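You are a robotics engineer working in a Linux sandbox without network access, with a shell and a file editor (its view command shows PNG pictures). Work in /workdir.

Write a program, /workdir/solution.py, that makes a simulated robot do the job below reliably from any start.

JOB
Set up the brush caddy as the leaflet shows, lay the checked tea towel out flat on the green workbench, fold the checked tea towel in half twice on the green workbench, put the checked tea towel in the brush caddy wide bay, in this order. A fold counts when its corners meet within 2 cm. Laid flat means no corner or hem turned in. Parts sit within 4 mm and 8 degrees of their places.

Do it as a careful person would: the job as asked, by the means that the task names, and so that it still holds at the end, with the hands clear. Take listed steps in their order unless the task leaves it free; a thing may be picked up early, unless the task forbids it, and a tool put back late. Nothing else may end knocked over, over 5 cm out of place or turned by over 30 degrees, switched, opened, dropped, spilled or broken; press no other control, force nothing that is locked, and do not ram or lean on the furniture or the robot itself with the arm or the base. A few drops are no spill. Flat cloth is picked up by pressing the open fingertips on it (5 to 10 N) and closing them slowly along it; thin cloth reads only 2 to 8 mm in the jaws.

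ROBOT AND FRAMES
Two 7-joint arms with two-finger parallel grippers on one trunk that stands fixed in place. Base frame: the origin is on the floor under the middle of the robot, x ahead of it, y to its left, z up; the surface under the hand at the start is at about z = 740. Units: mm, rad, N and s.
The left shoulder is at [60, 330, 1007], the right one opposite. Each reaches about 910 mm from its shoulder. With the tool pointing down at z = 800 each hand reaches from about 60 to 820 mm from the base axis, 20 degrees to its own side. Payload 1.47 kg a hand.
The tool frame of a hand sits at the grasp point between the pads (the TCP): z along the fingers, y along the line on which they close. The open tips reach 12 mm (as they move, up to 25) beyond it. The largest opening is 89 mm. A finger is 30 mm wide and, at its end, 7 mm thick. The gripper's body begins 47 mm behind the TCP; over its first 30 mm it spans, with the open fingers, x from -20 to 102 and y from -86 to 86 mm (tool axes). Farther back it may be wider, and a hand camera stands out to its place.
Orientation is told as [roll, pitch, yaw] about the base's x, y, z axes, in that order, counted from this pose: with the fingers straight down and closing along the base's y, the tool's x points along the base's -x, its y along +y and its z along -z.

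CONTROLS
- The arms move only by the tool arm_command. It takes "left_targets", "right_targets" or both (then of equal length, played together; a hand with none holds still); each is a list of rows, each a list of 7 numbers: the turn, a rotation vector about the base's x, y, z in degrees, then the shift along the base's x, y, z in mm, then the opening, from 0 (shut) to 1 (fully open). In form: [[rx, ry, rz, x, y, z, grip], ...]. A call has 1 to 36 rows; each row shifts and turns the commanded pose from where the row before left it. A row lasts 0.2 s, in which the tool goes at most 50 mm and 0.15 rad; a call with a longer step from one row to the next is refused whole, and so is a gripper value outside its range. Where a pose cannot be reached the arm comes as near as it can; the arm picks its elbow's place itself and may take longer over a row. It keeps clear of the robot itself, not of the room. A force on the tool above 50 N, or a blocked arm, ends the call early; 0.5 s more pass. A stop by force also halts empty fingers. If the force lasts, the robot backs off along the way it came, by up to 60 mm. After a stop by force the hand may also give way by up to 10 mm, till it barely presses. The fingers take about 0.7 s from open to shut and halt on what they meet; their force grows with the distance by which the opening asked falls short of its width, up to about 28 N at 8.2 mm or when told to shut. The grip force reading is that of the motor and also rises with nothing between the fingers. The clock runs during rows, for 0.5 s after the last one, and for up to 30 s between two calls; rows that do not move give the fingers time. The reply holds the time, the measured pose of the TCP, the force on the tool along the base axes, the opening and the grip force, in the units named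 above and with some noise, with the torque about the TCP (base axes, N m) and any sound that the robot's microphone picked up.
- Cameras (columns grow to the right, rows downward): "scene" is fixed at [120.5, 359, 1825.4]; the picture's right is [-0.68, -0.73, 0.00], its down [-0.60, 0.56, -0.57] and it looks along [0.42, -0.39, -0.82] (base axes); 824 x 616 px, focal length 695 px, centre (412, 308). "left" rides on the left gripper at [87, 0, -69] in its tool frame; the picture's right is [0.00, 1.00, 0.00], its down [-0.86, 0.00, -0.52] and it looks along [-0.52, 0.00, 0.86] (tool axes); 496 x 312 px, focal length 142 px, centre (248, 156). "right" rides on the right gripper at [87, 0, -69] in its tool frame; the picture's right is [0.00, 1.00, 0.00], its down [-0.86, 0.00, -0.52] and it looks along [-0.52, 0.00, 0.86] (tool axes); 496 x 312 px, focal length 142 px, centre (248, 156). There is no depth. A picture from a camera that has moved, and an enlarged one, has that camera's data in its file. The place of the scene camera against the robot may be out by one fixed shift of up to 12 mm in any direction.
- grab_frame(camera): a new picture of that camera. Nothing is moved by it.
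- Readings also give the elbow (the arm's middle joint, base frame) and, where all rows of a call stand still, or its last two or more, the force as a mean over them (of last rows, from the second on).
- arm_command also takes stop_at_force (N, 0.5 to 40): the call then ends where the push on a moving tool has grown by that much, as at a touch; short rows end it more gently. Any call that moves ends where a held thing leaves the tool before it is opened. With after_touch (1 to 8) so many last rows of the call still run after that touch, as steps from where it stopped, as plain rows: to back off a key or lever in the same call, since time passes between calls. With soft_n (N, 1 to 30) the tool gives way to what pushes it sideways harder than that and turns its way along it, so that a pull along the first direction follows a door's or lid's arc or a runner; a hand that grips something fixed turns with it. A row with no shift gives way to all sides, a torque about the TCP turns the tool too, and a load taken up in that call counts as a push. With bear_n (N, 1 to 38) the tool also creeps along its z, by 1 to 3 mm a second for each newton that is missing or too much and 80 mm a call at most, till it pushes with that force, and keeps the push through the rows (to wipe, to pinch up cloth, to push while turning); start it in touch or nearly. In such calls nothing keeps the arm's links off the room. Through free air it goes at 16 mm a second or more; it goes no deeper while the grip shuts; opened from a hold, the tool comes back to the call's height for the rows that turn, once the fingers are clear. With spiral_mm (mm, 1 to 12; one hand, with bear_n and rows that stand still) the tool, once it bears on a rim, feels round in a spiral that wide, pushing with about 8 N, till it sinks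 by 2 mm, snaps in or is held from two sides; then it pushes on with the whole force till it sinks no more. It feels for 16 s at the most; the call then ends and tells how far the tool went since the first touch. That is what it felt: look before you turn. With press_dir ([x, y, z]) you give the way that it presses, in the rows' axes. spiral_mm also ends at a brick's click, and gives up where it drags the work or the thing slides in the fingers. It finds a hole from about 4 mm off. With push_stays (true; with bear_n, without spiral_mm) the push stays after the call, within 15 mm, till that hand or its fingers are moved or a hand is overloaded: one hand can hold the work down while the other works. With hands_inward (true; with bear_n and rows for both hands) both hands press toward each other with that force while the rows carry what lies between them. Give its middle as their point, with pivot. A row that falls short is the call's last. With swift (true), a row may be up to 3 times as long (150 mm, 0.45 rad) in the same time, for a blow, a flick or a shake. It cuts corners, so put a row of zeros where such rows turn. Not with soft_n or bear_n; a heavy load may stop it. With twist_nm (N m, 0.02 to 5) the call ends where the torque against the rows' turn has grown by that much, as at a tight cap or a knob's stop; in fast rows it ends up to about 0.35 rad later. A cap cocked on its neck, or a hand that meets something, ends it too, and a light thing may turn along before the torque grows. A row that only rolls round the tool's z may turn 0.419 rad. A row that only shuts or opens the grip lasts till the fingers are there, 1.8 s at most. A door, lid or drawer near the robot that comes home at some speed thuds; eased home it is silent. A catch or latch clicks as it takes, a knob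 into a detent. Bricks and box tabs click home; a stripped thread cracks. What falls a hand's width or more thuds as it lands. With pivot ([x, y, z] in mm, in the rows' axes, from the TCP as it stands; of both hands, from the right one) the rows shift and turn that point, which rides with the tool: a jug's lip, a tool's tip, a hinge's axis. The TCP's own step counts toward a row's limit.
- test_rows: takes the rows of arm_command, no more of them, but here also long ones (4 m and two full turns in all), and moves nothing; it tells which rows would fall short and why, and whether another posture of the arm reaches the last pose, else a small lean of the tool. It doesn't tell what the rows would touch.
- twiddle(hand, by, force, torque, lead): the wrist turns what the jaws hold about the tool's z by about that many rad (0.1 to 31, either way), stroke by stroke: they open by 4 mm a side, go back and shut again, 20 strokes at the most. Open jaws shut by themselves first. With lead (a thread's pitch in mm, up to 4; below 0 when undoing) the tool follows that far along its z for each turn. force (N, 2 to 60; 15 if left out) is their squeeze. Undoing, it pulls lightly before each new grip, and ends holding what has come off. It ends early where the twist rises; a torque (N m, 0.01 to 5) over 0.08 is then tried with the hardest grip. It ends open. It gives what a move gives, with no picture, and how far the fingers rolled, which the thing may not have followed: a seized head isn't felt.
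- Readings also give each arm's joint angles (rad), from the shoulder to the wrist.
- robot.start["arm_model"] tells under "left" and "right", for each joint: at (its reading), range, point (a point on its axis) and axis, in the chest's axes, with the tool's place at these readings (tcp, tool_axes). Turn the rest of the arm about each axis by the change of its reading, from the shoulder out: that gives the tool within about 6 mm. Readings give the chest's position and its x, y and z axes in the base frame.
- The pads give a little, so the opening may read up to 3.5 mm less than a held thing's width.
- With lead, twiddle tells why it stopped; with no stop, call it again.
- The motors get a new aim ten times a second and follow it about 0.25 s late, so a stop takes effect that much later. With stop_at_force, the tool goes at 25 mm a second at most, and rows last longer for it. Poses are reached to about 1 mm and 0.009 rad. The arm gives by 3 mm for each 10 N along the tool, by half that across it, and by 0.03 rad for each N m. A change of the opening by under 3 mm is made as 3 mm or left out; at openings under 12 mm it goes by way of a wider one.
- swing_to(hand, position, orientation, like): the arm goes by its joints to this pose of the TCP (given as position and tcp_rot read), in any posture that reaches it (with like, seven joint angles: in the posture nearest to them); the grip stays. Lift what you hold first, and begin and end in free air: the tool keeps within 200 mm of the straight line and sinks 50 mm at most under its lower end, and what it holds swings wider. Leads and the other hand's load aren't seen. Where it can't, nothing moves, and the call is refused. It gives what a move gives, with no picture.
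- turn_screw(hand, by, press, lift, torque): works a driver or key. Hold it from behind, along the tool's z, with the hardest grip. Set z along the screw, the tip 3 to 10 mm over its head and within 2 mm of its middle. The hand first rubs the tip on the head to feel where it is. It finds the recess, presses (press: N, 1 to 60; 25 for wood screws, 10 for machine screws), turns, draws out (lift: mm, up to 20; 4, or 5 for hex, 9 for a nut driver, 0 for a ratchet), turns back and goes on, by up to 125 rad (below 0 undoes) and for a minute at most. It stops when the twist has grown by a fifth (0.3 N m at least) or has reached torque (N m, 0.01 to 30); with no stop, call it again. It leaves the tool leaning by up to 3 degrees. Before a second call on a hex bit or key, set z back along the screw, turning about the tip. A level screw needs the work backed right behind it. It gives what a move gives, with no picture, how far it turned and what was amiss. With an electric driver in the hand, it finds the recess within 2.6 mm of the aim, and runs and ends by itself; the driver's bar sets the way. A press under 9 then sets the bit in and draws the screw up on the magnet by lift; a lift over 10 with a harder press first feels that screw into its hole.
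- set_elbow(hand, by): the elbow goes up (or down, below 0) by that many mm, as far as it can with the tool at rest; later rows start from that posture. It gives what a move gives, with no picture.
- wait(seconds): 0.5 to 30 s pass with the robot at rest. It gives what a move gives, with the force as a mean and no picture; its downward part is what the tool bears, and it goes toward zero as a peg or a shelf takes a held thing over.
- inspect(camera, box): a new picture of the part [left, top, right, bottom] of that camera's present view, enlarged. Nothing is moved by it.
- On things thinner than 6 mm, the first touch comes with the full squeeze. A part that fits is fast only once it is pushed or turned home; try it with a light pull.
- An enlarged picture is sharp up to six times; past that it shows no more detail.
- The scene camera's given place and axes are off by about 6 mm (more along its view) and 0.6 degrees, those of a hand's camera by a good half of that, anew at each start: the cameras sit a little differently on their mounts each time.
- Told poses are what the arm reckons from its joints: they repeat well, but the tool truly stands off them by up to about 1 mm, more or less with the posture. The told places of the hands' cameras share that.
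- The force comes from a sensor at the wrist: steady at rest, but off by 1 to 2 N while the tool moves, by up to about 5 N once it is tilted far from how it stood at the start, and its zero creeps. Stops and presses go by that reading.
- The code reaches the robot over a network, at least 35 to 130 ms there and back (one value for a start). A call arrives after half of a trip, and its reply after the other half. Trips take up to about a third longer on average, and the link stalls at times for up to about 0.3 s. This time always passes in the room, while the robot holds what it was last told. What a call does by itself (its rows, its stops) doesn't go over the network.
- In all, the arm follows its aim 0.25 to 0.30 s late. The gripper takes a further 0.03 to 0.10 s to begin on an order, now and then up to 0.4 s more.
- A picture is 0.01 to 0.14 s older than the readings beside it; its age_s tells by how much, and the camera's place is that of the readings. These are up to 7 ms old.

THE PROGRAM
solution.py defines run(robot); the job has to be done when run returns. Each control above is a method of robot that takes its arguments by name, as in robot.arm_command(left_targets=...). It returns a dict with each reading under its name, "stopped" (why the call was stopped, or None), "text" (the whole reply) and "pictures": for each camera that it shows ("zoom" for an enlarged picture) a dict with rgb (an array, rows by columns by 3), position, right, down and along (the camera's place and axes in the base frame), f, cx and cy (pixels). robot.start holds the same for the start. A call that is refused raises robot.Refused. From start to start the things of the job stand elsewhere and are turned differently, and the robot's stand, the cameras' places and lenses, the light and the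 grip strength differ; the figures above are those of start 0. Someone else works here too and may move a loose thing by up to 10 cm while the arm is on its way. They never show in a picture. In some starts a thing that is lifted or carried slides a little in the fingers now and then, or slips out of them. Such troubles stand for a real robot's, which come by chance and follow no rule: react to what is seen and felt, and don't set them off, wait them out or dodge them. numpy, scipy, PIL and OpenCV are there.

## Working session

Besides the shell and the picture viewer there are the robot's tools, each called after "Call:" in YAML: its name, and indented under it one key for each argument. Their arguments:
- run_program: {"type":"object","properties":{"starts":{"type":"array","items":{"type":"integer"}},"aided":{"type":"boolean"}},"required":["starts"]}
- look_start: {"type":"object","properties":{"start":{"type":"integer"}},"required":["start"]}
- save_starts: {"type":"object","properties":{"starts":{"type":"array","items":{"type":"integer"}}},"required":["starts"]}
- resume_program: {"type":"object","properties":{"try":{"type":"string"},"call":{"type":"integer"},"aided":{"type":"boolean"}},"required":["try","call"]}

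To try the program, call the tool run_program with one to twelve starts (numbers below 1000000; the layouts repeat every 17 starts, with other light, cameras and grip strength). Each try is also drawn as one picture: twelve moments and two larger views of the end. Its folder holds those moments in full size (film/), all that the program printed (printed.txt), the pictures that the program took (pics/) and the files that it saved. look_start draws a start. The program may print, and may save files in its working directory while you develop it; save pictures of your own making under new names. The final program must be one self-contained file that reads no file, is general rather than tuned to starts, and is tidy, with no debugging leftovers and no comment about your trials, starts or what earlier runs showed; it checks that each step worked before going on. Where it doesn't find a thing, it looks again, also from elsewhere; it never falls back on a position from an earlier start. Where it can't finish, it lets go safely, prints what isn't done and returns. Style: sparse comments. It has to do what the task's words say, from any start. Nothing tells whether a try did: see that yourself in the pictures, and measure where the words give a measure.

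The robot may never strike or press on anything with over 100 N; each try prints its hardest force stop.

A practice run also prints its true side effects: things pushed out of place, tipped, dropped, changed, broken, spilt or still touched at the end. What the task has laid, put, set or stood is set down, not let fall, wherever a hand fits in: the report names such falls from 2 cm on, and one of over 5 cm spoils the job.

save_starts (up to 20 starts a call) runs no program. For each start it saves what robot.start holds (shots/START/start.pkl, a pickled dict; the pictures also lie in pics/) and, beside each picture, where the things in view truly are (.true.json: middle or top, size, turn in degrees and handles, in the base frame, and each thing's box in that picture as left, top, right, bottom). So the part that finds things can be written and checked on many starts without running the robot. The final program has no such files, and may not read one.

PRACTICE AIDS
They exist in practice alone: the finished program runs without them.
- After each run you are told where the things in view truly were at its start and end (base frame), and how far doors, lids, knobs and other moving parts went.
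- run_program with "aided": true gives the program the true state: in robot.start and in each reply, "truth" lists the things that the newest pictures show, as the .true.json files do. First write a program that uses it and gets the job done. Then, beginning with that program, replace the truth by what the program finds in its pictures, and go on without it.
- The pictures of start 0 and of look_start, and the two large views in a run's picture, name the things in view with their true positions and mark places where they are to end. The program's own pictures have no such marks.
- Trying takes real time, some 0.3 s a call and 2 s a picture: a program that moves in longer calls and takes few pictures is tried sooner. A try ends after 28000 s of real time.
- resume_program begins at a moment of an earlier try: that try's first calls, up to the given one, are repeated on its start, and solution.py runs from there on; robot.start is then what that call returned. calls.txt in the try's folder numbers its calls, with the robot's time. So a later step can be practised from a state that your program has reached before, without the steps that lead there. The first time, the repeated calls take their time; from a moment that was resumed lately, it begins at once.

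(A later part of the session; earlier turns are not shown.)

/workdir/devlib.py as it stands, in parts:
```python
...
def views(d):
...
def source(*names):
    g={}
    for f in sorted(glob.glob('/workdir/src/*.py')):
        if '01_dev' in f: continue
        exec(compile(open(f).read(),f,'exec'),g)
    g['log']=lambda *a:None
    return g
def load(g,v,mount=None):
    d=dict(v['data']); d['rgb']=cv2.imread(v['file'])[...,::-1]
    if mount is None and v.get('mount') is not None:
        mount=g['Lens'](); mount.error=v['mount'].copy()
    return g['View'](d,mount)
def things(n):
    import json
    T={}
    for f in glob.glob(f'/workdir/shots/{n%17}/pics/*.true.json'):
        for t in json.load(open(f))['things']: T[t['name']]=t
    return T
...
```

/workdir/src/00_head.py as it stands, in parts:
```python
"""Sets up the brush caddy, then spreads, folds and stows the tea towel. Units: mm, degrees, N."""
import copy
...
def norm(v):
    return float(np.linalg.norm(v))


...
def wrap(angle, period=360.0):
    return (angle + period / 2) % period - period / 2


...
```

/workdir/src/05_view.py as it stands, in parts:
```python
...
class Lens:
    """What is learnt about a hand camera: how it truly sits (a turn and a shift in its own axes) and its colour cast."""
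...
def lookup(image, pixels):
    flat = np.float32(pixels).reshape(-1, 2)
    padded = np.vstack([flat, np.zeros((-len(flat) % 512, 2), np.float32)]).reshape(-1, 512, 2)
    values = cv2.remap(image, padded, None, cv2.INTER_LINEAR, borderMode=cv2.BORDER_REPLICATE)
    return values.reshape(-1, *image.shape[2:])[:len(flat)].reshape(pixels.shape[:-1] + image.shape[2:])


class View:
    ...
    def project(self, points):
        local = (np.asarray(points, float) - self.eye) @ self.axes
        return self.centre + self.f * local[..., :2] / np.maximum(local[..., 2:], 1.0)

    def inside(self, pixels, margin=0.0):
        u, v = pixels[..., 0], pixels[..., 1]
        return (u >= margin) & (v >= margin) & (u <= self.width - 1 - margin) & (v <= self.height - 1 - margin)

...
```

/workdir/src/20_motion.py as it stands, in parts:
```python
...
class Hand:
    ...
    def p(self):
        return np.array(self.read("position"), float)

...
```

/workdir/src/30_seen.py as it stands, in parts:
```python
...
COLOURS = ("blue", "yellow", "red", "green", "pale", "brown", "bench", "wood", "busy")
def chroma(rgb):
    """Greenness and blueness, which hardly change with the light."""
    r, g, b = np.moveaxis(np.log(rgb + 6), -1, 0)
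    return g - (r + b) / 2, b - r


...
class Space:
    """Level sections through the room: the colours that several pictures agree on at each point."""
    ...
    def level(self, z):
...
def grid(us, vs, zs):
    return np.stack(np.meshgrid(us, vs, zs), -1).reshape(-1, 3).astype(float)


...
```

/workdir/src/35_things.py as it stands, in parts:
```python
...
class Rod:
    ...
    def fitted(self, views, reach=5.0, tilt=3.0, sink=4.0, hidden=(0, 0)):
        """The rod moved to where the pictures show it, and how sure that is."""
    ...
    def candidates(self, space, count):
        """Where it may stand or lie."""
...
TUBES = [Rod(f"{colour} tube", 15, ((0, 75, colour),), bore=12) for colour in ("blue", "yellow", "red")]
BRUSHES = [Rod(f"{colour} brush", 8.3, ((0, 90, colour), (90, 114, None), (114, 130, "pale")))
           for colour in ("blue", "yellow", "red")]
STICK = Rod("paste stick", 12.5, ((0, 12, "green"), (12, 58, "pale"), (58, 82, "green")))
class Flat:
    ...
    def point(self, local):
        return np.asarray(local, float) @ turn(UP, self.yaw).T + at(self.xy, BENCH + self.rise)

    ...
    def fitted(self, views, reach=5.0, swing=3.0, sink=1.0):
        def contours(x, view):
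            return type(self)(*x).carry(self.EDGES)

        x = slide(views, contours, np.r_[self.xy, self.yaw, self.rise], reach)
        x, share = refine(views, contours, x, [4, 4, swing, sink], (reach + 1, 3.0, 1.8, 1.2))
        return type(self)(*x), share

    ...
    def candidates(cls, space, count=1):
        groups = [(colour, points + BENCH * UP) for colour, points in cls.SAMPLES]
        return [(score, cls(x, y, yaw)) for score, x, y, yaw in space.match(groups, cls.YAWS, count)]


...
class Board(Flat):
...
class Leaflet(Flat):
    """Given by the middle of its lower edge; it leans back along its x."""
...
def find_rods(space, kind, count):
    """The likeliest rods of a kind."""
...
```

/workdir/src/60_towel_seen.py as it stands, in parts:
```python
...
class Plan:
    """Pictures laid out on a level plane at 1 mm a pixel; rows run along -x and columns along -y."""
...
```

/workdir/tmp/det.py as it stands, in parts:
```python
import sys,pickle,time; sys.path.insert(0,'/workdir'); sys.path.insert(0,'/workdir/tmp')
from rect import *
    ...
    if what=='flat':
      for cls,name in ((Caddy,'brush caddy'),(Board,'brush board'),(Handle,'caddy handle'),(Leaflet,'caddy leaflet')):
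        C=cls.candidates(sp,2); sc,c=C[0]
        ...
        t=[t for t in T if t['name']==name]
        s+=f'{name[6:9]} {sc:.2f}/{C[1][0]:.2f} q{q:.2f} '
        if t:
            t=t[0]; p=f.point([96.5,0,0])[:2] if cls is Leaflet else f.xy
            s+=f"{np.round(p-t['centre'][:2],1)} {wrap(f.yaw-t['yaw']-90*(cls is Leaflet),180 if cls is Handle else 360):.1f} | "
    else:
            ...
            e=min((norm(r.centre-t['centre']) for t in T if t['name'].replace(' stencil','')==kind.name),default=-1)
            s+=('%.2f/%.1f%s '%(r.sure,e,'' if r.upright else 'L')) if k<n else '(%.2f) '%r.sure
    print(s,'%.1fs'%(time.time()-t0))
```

```bash
cd /workdir; cat > tmp/d26.py <<'EOF'
import sys,pickle,time,glob; sys.path.insert(0,'/workdir')
import devlib
g=devlib.source(); globals().update(g)
def wide(d):
    L=pickle.load(open(d+'/lens.pkl','rb')); lens={}
    for s,(e,c) in L.items():
        lens[s]=Lens(); lens[s].error=e; lens[s].cast=c
    vs=devlib.views(d)
    T={}
    for v in vs:
        for t in v['truth'] or []: T[(t['name'],tuple(np.round(np.array(t.get('centre',t.get('top')))/8)))]=t
    return [devlib.load(g,v,lens[v['camera']]) for v in vs if v['tag']=='wide'],list(T.values())
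def dirs(): return sorted(glob.glob('/workdir/runs/02[67]_*'))
EOF
cat > tmp/det2.py <<'EOF'
import sys; sys.path.insert(0,'/workdir/tmp')
from d26 import *
what=sys.argv[1]
for d in dirs():
    V,T=wide(d); t0=time.time(); sp=Space(V,(170,-680),(900,330)); s=d[-2:]+' '
    if what=='flat':
      for cls,name in ((Caddy,'brush caddy'),(Board,'brush board'),(Handle,'caddy handle'),(Leaflet,'caddy leaflet')):
        C=cls.candidates(sp,2); sc,c=C[0]
        if cls is Handle: c.rise=6
        f,q=c.fitted(V)
        t=[t for t in T if t['name']==name]
        s+=f'{name[6:9]} {sc:.2f}/{C[1][0]:.2f} q{q:.2f} '
        if t:
            t=t[0]; p=f.point([96.5,0,0])[:2] if cls is Leaflet else f.xy
            s+=f"{np.round(p-t['centre'][:2],1)} {wrap(f.yaw-t['yaw']-90*(cls is Leaflet),180 if cls is Handle else 360):.1f} | "
    else:
      for kind in TUBES+BRUSHES+[STICK]:
        n=3 if kind is STICK else 1
        F=find_rods(sp,kind,n); s+=kind.name[0]+kind.name.split()[1][0]+':'
        for k,r in enumerate(F):
            e=min((norm(r.centre-t['centre']) for t in T if t['name'].replace(' stencil','')==kind.name),default=-1)
            s+=('%.2f/%.1f%s '%(r.sure,e,'' if r.upright else 'L')) if k<n else '(%.2f) '%r.sure
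    print(s,'%.1fs'%(time.time()-t0))
EOF
python3 tmp/det2.py flat; python3 tmp/det2.py rods
```

```text
34 cad 0.69/0.31 q0.44 [ 0.3 -0.8] -0.3 | boa 0.52/0.21 q0.52 [-0.4 -0.4] -0.1 | han 0.48/0.25 q0.43 [-0.4 -0.4] -0.3 | lea 0.53/0.53 q0.28 [-157.2  129.3] -1.1 |  1.6s
36 cad 0.66/0.30 q0.32 [ 0.3 -0.3] -0.5 | boa 0.52/0.30 q0.43 [-0.2 -0.6] -0.0 | han 0.49/0.23 q0.47 [-0.1 -0.9] -0.5 | lea 0.71/0.62 q0.10  1.5s
38 cad 0.75/0.34 q0.38 [0.1 0.5] -0.5 | boa 0.39/0.22 q0.33 [-0.7  1. ] -0.1 | han 0.50/0.28 q0.29 [-0.7  2.3] 0.2 | lea 0.55/0.55 q0.20 [-205.9  128.7] -16.1 |  1.5s
39 cad 0.66/0.30 q0.28 [ 1.3 -1.1] -1.0 | boa 0.45/0.17 q0.57 [ 0.1 -0.5] -0.5 | han 0.21/0.16 q0.24 [ 0.5 -0.9] -0.8 | lea 0.60/0.58 q0.30 [-208.9  176.3] 8.6 |  1.6s
44 cad 0.77/0.33 q0.35 [-0.6 -1.5] 0.1 | boa 0.36/0.28 q0.46 [ 0.1 -0.8] 0.0 | han 0.48/0.22 q0.38 [-0.4 -1. ] -0.3 | lea 0.57/0.55 q0.22 [-177.8  240.7] -8.0 |  1.6s
45 cad 0.79/0.33 q0.33 [0.3 1. ] 0.8 | boa 0.28/0.26 q0.04 [-103.9 -418.5] 24.5 | han 0.67/0.26 q0.41 [0.3 2.4] 0.2 | lea 0.58/0.54 q0.26 [-203.   198.1] -10.6 |  1.7s
46 cad 0.64/0.29 q0.35 [ 0.7 -0.5] -0.0 | boa 0.27/0.27 q0.04 [-102.2 -384.8] 37.0 | han 0.47/0.21 q0.37 [1.5 1.7] -0.8 | lea 0.80/0.58 q0.26  1.7s
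47 cad 0.81/0.37 q0.41 [-0.1 -0.1] 0.6 | boa 0.23/0.23 q0.04 [ -66.  -354.3] -11.4 | han 0.37/0.17 q0.24 [-0.4 -0.4] -0.4 | lea 0.55/0.52 q0.20  1.6s
34 bt:0.57/2.6L yt:0.76/1.5 rt:0.65/1.5 bb:0.48/1.3 yb:0.58/1.8 rb:0.52/1.2 ps:0.50/1.1 0.48/1.2 0.23/3.0L  3.6s
36 bt:0.46/3.4L yt:0.60/0.7 (0.21) rt:0.50/0.6 bb:0.41/1.0 yb:0.56/1.0 (0.28) rb:0.43/1.8 ps:0.71/1.3 0.46/1.2 0.40/1.0  3.7s
38 bt:0.47/1.6 yt:0.59/1.8 rt:0.52/2.9 bb:0.48/4.0 yb:0.53/4.8 rb:0.39/2.5 (0.21) ps:0.46/3.2 0.45/3.0 0.43/3.0  3.6s
39 bt:0.85/1.4 yt:0.85/1.5 (0.32) rt:0.55/1.0L (0.21) bb:0.46/0.4 yb:0.46/0.7 rb:0.40/1.4 ps:0.65/0.8 0.45/0.3 0.39/0.9  3.6s
44 bt:0.91/0.8 yt:0.44/0.7L (0.26) (0.21) rt:0.55/1.1 bb:0.43/1.2 yb:0.49/1.8 (0.24) (0.20) rb:0.39/1.5 (0.27) ps:0.68/2.5 0.42/1.8 0.42/1.8  3.5s
45 bt:0.40/1.4 yt:0.61/2.5 rt:0.71/3.3 bb:0.48/1.2 yb:0.51/2.8 rb:0.46/1.7 ps:0.57/2.8 0.47/4.5L 0.44/3.1  3.7s
46 bt:0.65/2.2L yt:0.52/2.2 rt:0.59/1.4 bb:0.43/1.1 (0.20) yb:0.54/2.1 rb:0.47/1.0 ps:0.45/1.5 0.43/1.3 0.42/1.0  4.2s
47 bt:0.75/0.4 yt:0.75/0.6 (0.20) rt:0.79/0.4 bb:0.53/2.2 yb:0.62/1.9 rb:0.51/1.5 ps:0.54/0.7 0.51/1.0 0.42/4.1  3.7s
```

```bash
cd /workdir; cat > tmp/mos.py <<'EOF'
import sys; sys.path.insert(0,'/workdir/tmp')
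from d26 import *
ims=[]
for n in sys.argv[1:]:
    d=[x for x in dirs() if x.endswith('t'+n)][0]
    V,T=wide(d)
    row=[]
    for k in range(3):
        P=Plan(V[4*k:4*k+4],(150,-1050),(950,450),746)
        im=np.uint8(P.rgb[...,::-1]).copy()
        row.append(cv2.resize(im,None,fx=0.42,fy=0.42,interpolation=cv2.INTER_AREA))
    ims.append(np.hstack(row))
    print([(t['name'],t.get('centre'),t.get('yaw')) for t in T if t['name'] in ('brush board','caddy leaflet')])
cv2.imwrite('/workdir/tmp/m.png',np.vstack(ims))
EOF
python3 tmp/mos.py 45 46 47 34
```

```text
[('brush board', [586.0, -51.0, 758.0], -89.0), ('caddy leaflet', [824.0, -305.0, 873.0], -78.0)]
[('brush board', [525.0, -22.0, 758.0], -89.0)]
[('brush board', [633.0, -108.0, 758.0], -90.0)]
[('brush board', [579.0, -50.0, 758.0], -89.0), ('caddy leaflet', [770.0, -174.0, 873.0], -88.0)]
```

View /workdir/tmp/m.png

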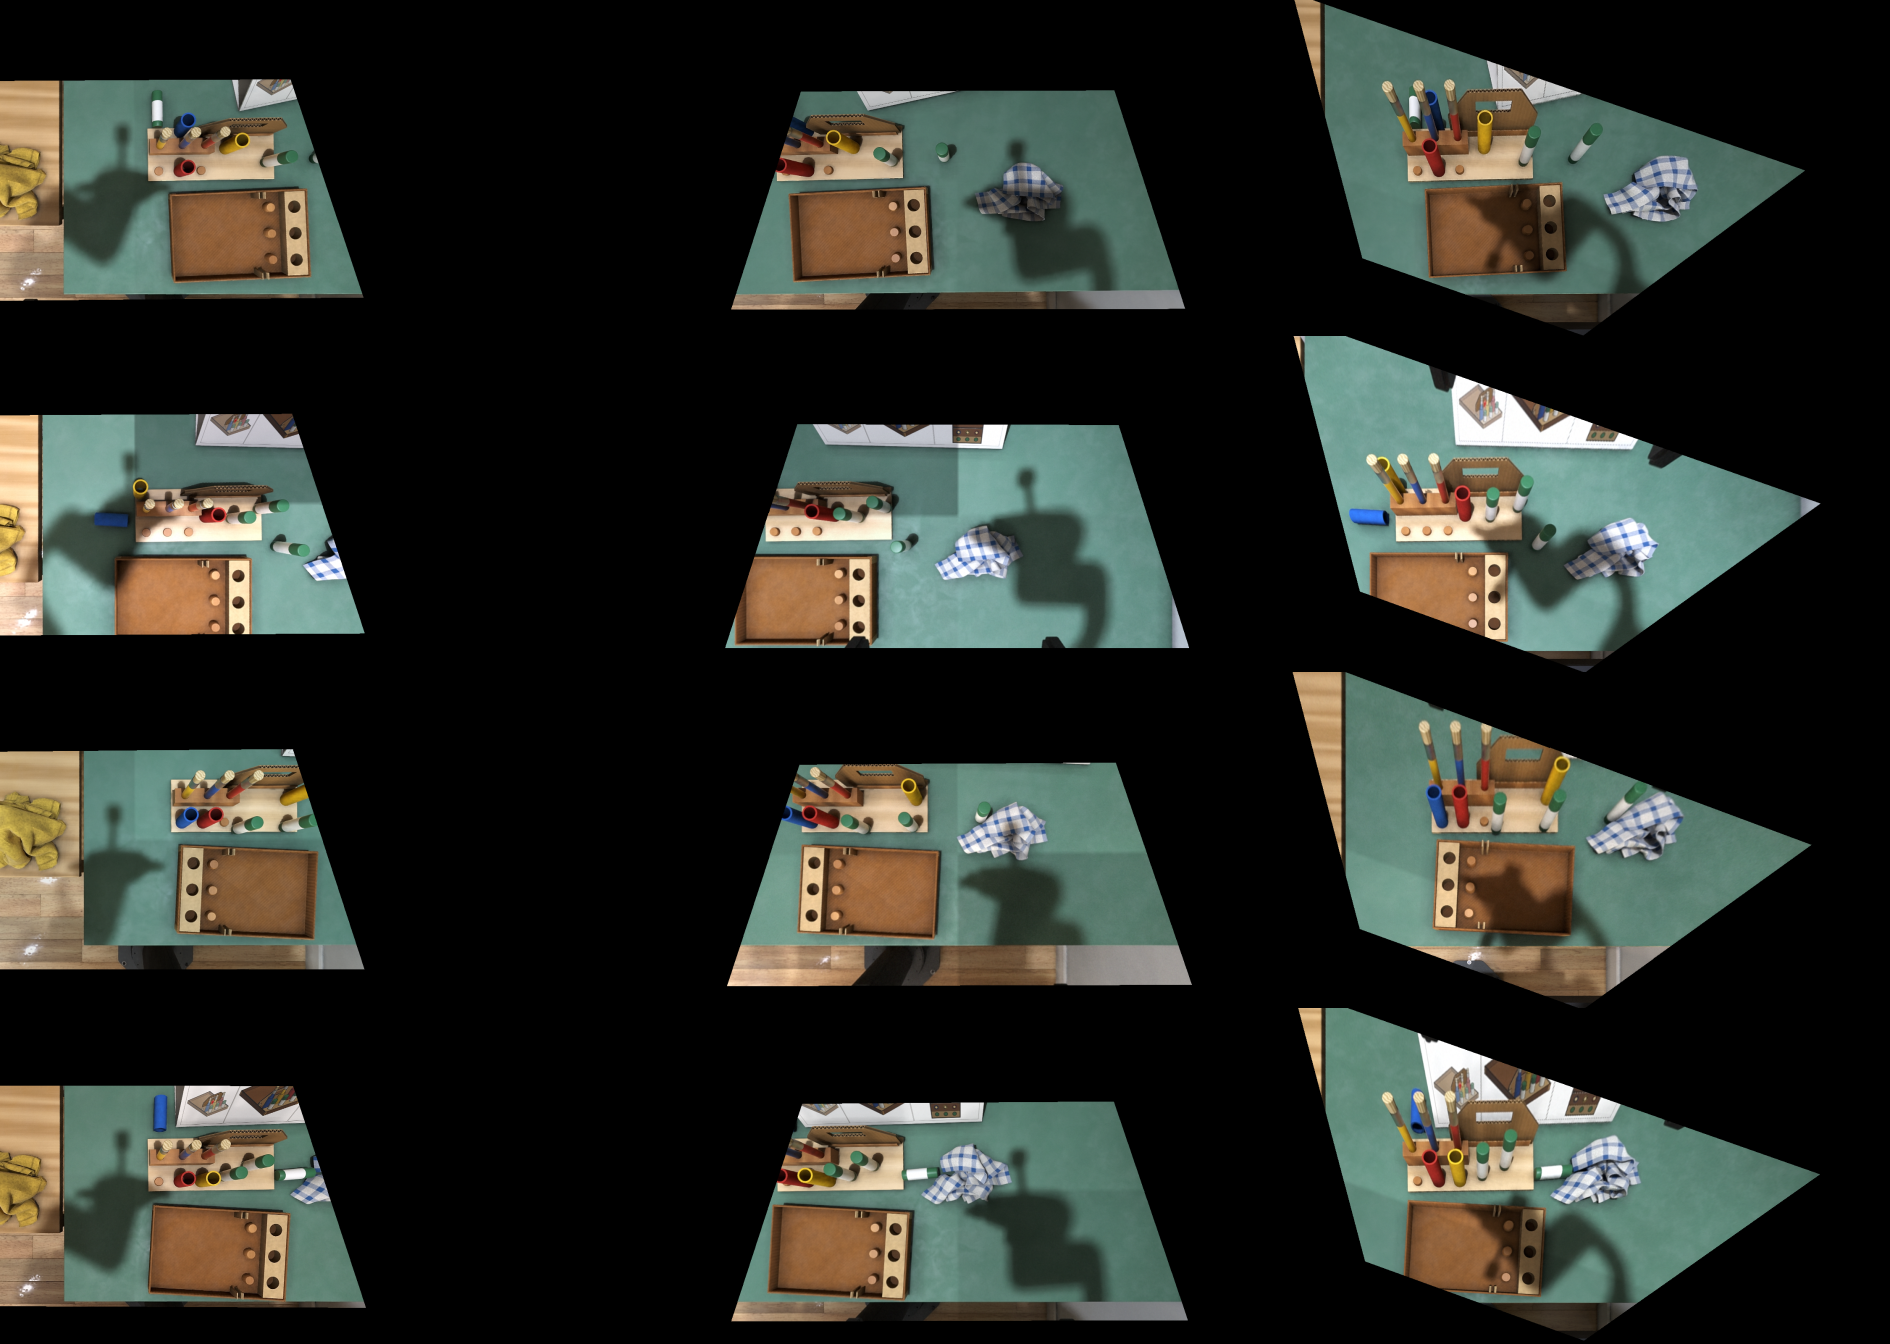

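```bash
cd /workdir; cat exp/leaf.json; echo; cat > tmp/b1.py <<'EOF'
import sys; sys.path.insert(0,'/workdir/tmp')
from d26 import *
for d in dirs():
    V,T=wide(d); sp=Space(V,(170,-680),(900,330))
    TT=devlib.things(int(d[-2:]))
    b=TT['brush board']; B=Board(*b['centre'][:2],b['yaw'])
    def val(col,pts):
        return np.array([ndimage.map_coordinates(sp.level(p[2])[COLOURS.index(col.split()[-1])],((p[:2]-sp.low)/3)[:,None],order=1)[0] for p in pts])
    print(d[-2:],[(c,np.round(val(c,B.point(p)).mean(),2)) for c,p in Board.SAMPLES])
    def chrom(pts):
        out=[]
        for v in V:
            px=v.project(pts); m=v.inside(px,3)
            if m.sum()>2:
                gb=np.array(chroma(lookup(v.smooth,px[m]))).T-v.lens.cast; out.append(np.round(np.median(gb,0),2).tolist())
        return out
    print('  board',chrom(B.point(grid(np.linspace(-140,140,15),-58,6))))
    if 'caddy leaflet' in TT:
        l=TT['caddy leaflet']; L=Leaflet(0,0,l['yaw']+90); L.xy=np.array(l['centre'][:2])-96.5*L.u[:2]
        print('  leaf',chrom(L.point(grid(6,np.linspace(-200,200,19),12))))
EOF
python3 tmp/b1.py
```

```text
{"1": [786, -314, -92], "2": [734, -432, -90], "3": [761, -262, -80], "5": [825, -377, -98], "8": [815, -318, -78], "10": [745, -431, -82], "12": [786, -226, -90], "14": [873, -297, -102], "15": [754, -270, -102]}
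34 [('wood', np.float32(0.89)), ('bench', np.float32(0.97)), ('bench', np.float32(0.86)), ('bench', np.float32(0.78)), ('bench', np.float32(0.77))]
  board [[-0.17000000178813934, -0.49000000953674316], [-0.17000000178813934, -0.5099999904632568], [-0.17000000178813934, -0.5299999713897705]]
36 [('wood', np.float32(0.88)), ('bench', np.float32(0.96)), ('bench', np.float32(0.77)), ('bench', np.float32(0.75)), ('bench', np.float32(0.95))]
  board [[-0.1599999964237213, -0.5199999809265137], [-0.18000000715255737, -0.5199999809265137], [-0.17000000178813934, -0.6600000262260437], [-0.17000000178813934, -0.5799999833106995]]
  leaf [[-0.20000000298023224, -0.23999999463558197], [-0.20000000298023224, -0.23000000417232513], [-0.20000000298023224, -0.23000000417232513]]
38 [('wood', np.float32(0.92)), ('bench', np.float32(0.95)), ('bench', np.float32(0.63)), ('bench', np.float32(0.78)), ('bench', np.float32(0.88))]
  board [[-0.17000000178813934, -0.5], [-0.17000000178813934, -0.5099999904632568], [-0.17000000178813934, -0.5299999713897705]]
39 [('wood', np.float32(0.84)), ('bench', np.float32(0.98)), ('bench', np.float32(0.63)), ('bench', np.float32(0.85)), ('bench', np.float32(0.96))]
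  board [[-0.1599999964237213, -0.5199999809265137], [-0.18000000715255737, -0.47999998927116394], [-0.17000000178813934, -0.5299999713897705], [-0.17000000178813934, -0.5]]
  leaf [[-0.1899999976158142, -0.23000000417232513], [-0.20000000298023224, -0.23000000417232513]]
44 [('wood', np.float32(0.86)), ('bench', np.float32(0.97)), ('bench', np.float32(0.63)), ('bench', np.float32(0.68)), ('bench', np.float32(0.9))]
  board [[-0.15000000596046448, -0.4300000071525574], [-0.1599999964237213, -0.3400000035762787], [-0.1599999964237213, -0.6800000071525574], [-0.1599999964237213, -0.7799999713897705]]
45 [('wood', np.float32(0.85)), ('bench', np.float32(0.96)), ('bench', np.float32(0.38)), ('bench', np.float32(0.77)), ('bench', np.float32(0.82))]
  board [[-0.17000000178813934, -0.5], [-0.17000000178813934, -0.5299999713897705], [-0.17000000178813934, -0.5400000214576721]]
46 [('wood', np.float32(0.79)), ('bench', np.float32(0.96)), ('bench', np.float32(0.5)), ('bench', np.float32(0.8)), ('bench', np.float32(0.71))]
  board [[-0.12999999523162842, -0.30000001192092896], [-0.12999999523162842, -0.3799999952316284], [-0.12999999523162842, -0.38999998569488525], [-0.14000000059604645, -0.36000001430511475]]
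47 [('wood', np.float32(0.81)), ('bench', np.float32(0.95)), ('bench', np.float32(0.55)), ('bench', np.float32(0.65)), ('bench', np.float32(0.68))]
  board [[-0.17000000178813934, -0.46000000834465027], [-0.18000000715255737, -0.49000000953674316], [-0.1599999964237213, -0.5299999713897705], [-0.17000000178813934, -0.5099999904632568]]
```

```bash
cd /workdir; python3 - <<'EOF'
import devlib,json,glob,numpy as np
for n in range(17):
    T={}
    for f in glob.glob(f'/workdir/shots/{n}/pics/*.true.json'):
        for t in json.load(open(f))['things']: T[(t['name'],tuple(t.get('centre',t.get('top'))))]=t
    s=[]
    for (name,c),t in T.items():
        if name in('green workbench',) or 'shirt' in name or 'table' in name: continue
        s.append(f"{''.join(w[0] for w in name.split())}{[int(x) for x in c]}"+(f"@{t.get('yaw',0):.0f}" if 'brush caddy'==name or 'leaf' in name or c[2]<762 or 'handle' in name else ''))
    print(n,' '.join(sorted(s)).replace(', ',','))
print(json.dumps([t for t in T.values() if 'stick' in t['name'] or 'leaf' in t['name'] or 'towel' in t['name']]))
EOF
ls shots; python3 -c "
import pickle; s=pickle.load(open('/workdir/shots/0/start.pkl','rb')); print(s['arm_model']['right'])"
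```

```text
0 bb[579,-50,758]@-89 bc[373,-60,760]@-93 bcwb[376,-5,748]@-93 bsb[592,25,811] bt[695,72,754]@-91 ch[628,-101,791]@-89 ctt[547,-355,762] ps[549,-78,787] ps[555,-242,752]@-175 ps[573,-131,787] rsb[593,-25,811] rt[538,24,783] ysb[591,75,811] yt[539,-26,783]
1 bb[533,-108,758]@-90 bc[334,-55,760]@-93 bcwb[337,0,748]@-93 bsb[547,-33,811] bt[627,70,754]@-51 ch[581,-160,791]@-90 ctt[369,-456,766] ps[503,-136,787] ps[527,-301,752]@-179 ps[547,-209,787] rsb[547,-83,811] rt[493,-33,783] ysb[547,17,811] yt[493,-83,783]
2 bb[533,-76,758]@-88 bc[332,-84,760]@-94 bcwb[336,-29,748]@-94 bsb[545,-1,811] bt[647,35,754]@-89 ch[583,-126,791]@-88 cl[734,-432,873]@-86 ctt[397,-476,761]@0 ps[473,-315,781] ps[506,-157,787] ps[515,-102,787] rsb[546,-51,811] rt[491,-3,783] ysb[543,49,811] yt[492,-53,783]
3 bb[533,-86,758]@-93 bc[335,-114,760]@-89 bcwb[334,-59,748]@-89 bsb[550,-12,811] bt[533,-229,783] ch[578,-140,791]@-93 ctt[395,-482,762] ps[473,-302,781] ps[533,-120,787] ps[597,36,787] rsb[548,-62,811] rt[496,-10,783] ysb[552,38,811] yt[494,-60,783]
4 bb[592,3,758]@-91 bc[385,-44,760]@-87 bcwb[383,11,748]@-87 bsb[607,77,811] bt[652,114,783] ch[638,-50,791]@-91 ctt[530,-431,764] ps[546,-270,781] ps[567,-82,787] ps[598,-132,787] rsb[606,27,811] rt[553,78,783] ysb[608,127,811] yt[552,28,783]
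5 bb[582,-222,758]@-89 bc[374,-221,760]@-86 bcwb[371,-167,748]@-86 bsb[595,-147,811] bt[541,-97,783] ch[631,-273,791]@-89 cl[825,-377,873]@-98 ctt[465,-587,763] ps[552,-250,787] ps[576,-416,781] ps[598,-298,787] rsb[596,-197,811] rt[646,-4,754]@152 ysb[595,-97,811] yt[542,-197,783]
6 bb[544,-133,758]@-87 bc[344,-123,760]@-94 bcwb[347,-68,748]@-94 bsb[554,-58,811] bt[497,-11,783] ch[595,-183,791]@-87 ctt[468,-423,764] ps[496,-329,781] ps[505,-157,787] ps[588,-4,787] rsb[557,-108,811] rt[500,-61,783] ysb[551,-8,811] yt[503,-111,783]
7 bb[583,-41,758]@-88 bc[371,-101,761]@-92 bcwb[373,-46,749]@-92 bsb[594,34,811] bt[538,82,783] ch[633,-92,791]@-88 ctt[437,-359,763] ps[529,-88,787] ps[543,-276,781] ps[597,-88,787] rsb[596,-16,811] rt[637,95,783] ysb[592,84,811] yt[542,-18,783]
8 bb[583,-58,758]@-90 bc[382,-82,760]@-86 bcwb[379,-27,748]@-86 bsb[597,17,811] bt[703,74,754]@-96 ch[631,-110,791]@-90 ctt[468,-439,761]@0 ps[553,-138,787] ps[567,-261,781] ps[589,-85,787] rsb[597,-33,811] rt[543,17,783] ysb[597,67,811] yt[543,-33,783]
9 bb[536,-74,758]@-91 bc[355,-79,760]@-90 bcwb[354,-24,748]@-90 bsb[551,1,811] bt[498,52,783] ch[583,-126,791]@-91 ctt[446,-494,761]@0 ps[513,-305,781] ps[516,-152,787] ps[544,-93,787] rsb[550,-49,811] rt[497,2,783] ysb[552,51,811] yt[659,51,754]@97
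10 bb[533,-158,758]@-90 bc[330,-152,760]@-88 bcwb[327,-97,748]@-88 bsb[547,-83,811] bt[493,-33,783] ch[581,-210,791]@-90 ctt[475,-541,763] ps[503,-238,787] ps[517,-416,781] ps[586,-17,787] rsb[547,-133,811] rt[540,-183,783] ysb[547,-33,811] yt[652,-35,754]@95
11 bb[586,-51,758]@-89 bc[396,-109,760]@-88 bcwb[393,-54,748]@-88 bsb[598,24,811] bt[638,23,783] ch[634,-102,791]@-89 ctt[485,-482,761]@0 ps[565,-179,787] ps[574,-300,781] ps[687,77,752]@-89 rsb[599,-26,811] rt[544,23,783] ysb[598,74,811] yt[598,-85,783]
12 bb[525,-22,758]@-89 bc[326,20,760]@-90 bcwb[326,75,748]@-90 bsb[538,53,811] bt[514,183,754]@177 ch[574,-73,791]@-89 ctt[430,-387,764] ps[450,-208,781] ps[516,-97,787] ps[539,-162,787] rsb[539,3,811] rt[522,-38,783] ysb[538,103,811] yt[577,118,783]
13 bb[633,-108,758]@-90 bc[430,-126,760]@87 bcwb[427,-181,748]@87 bsb[647,-33,811] bt[593,17,783] ch[681,-160,791]@-90 ctt[566,-444,762] ps[576,-111,787] ps[581,-224,787] ps[603,-383,781] rsb[647,-83,811] rt[593,-33,783] ysb[647,17,811] yt[647,-231,783]
14 bb[642,-146,758]@-91 bc[431,-206,760]@-87 bcwb[428,-151,748]@-87 bsb[657,-71,811] bt[604,-20,783] ch[689,-199,791]@-91 ctt[594,-505,760]@0 ps[610,-225,787] ps[610,-337,752]@-175 ps[651,-292,787] rsb[656,-121,811] rt[603,-70,783] ysb[658,-21,811] yt[602,-120,783]
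15 bc[335,-107,760]@-85 bcwb[330,-53,748]@-85 bsb[547,-83,811] bt[493,-33,783] ch[581,-210,791]@-90 cl[754,-270,873]@-102 ctt[427,-458,767] ps[491,-461,781] ps[503,-186,787] ps[526,-267,787] rsb[547,-133,811] rt[493,-83,783] ysb[547,-33,811] yt[493,-133,783]
16 bb[534,-90,758]@-92 bc[341,-121,760]@-89 bcwb[340,-66,748]@-89 bsb[551,-16,811] bt[498,36,783] ch[581,-144,791]@-92 ctt[431,-452,764] ps[514,-299,781] ps[520,-127,787] ps[541,-177,787] rsb[549,-66,811] rt[652,26,754]@89 ysb[552,34,811] yt[495,-64,783]
[{"name": "paste stick", "centre": [520.0, -127.0, 787.0], "size": [25.0, 25.0, 82.0], "yaw": 13.0, "tilt": 0, "foot_top_z": [746.0, 828.0], "box": [110, 140, 137, 162]}, {"name": "paste stick", "centre": [541.0, -177.0, 787.0], "size": [25.0, 25.0, 82.0], "yaw": -28.0, "tilt": 0, "foot_top_z": [746.0, 828.0], "box": [95, 146, 123, 168]}, {"name": "paste stick", "centre": [514.0, -299.0, 781.0], "size": [25.0, 25.0, 82.0], "yaw": -174.0, "tilt": 0, "foot_top_z": [740.0, 822.0], "box": [42, 137, 85, 159]}, {"name": "checked tea towel", "centre": [431.0, -452.0, 764.0], "corners": [[370.0, -361.0, 751.0], [416.0, -550.0, 741.0], [472.0, -537.0, 741.0], [402.0, -338.0, 741.0]], "top_z": 799.0, "own_corners": [[402.0, -338.0, 741.0], [380.0, -446.0, 741.0], [416.0, -550.0, 741.0], [407.0, -407.0, 778.0]], "lies_open": 0.19, "box": [0, 86, 39, 142]}]
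0
1
10
11
12
13
14
15
16
2
3
4
5
6
7
8
9
{'at': [1.409, -0.52046, -0.87162, 2.21535, -0.40614, 1.30254, -2.42025], 'range': [[-3.05433, 3.05433], [-2.02458, 2.05949], [-3.05433, 3.05433], [-0.05236, 3.15905], [-3.05433, 3.05433], [-1.65806, 3.10669], [-3.05433, 3.05433]], 'point': [[60.0, -330.0, 0.0], [60.0, -330.0, 0.0], [36.5, -473.8, 254.2], [80.9, -451.4, 271.0], [363.2, -243.7, 248.8], [363.2, -243.7, 248.8], [420.3, -193.6, 151.7]], 'axis': [[0.0, 0.0, 1.0], [-0.9869, 0.161, 0.0], [-0.0801, -0.4909, 0.8676], [-0.5282, 0.759, 0.3807], [0.7239, 0.6369, -0.2653], [-0.6606, 0.7508, -0.0003], [-0.0001, -0.0004, -1.0]], 'slides': [False, False, False, False, False, False, False], 'tcp': [420.3, -193.6, 1.9], 'tool_axes': [[-1.0, -0.0003, 0.0001], [-0.0003, 1.0, -0.0004], [-0.0001, -0.0004, -1.0]]}
```

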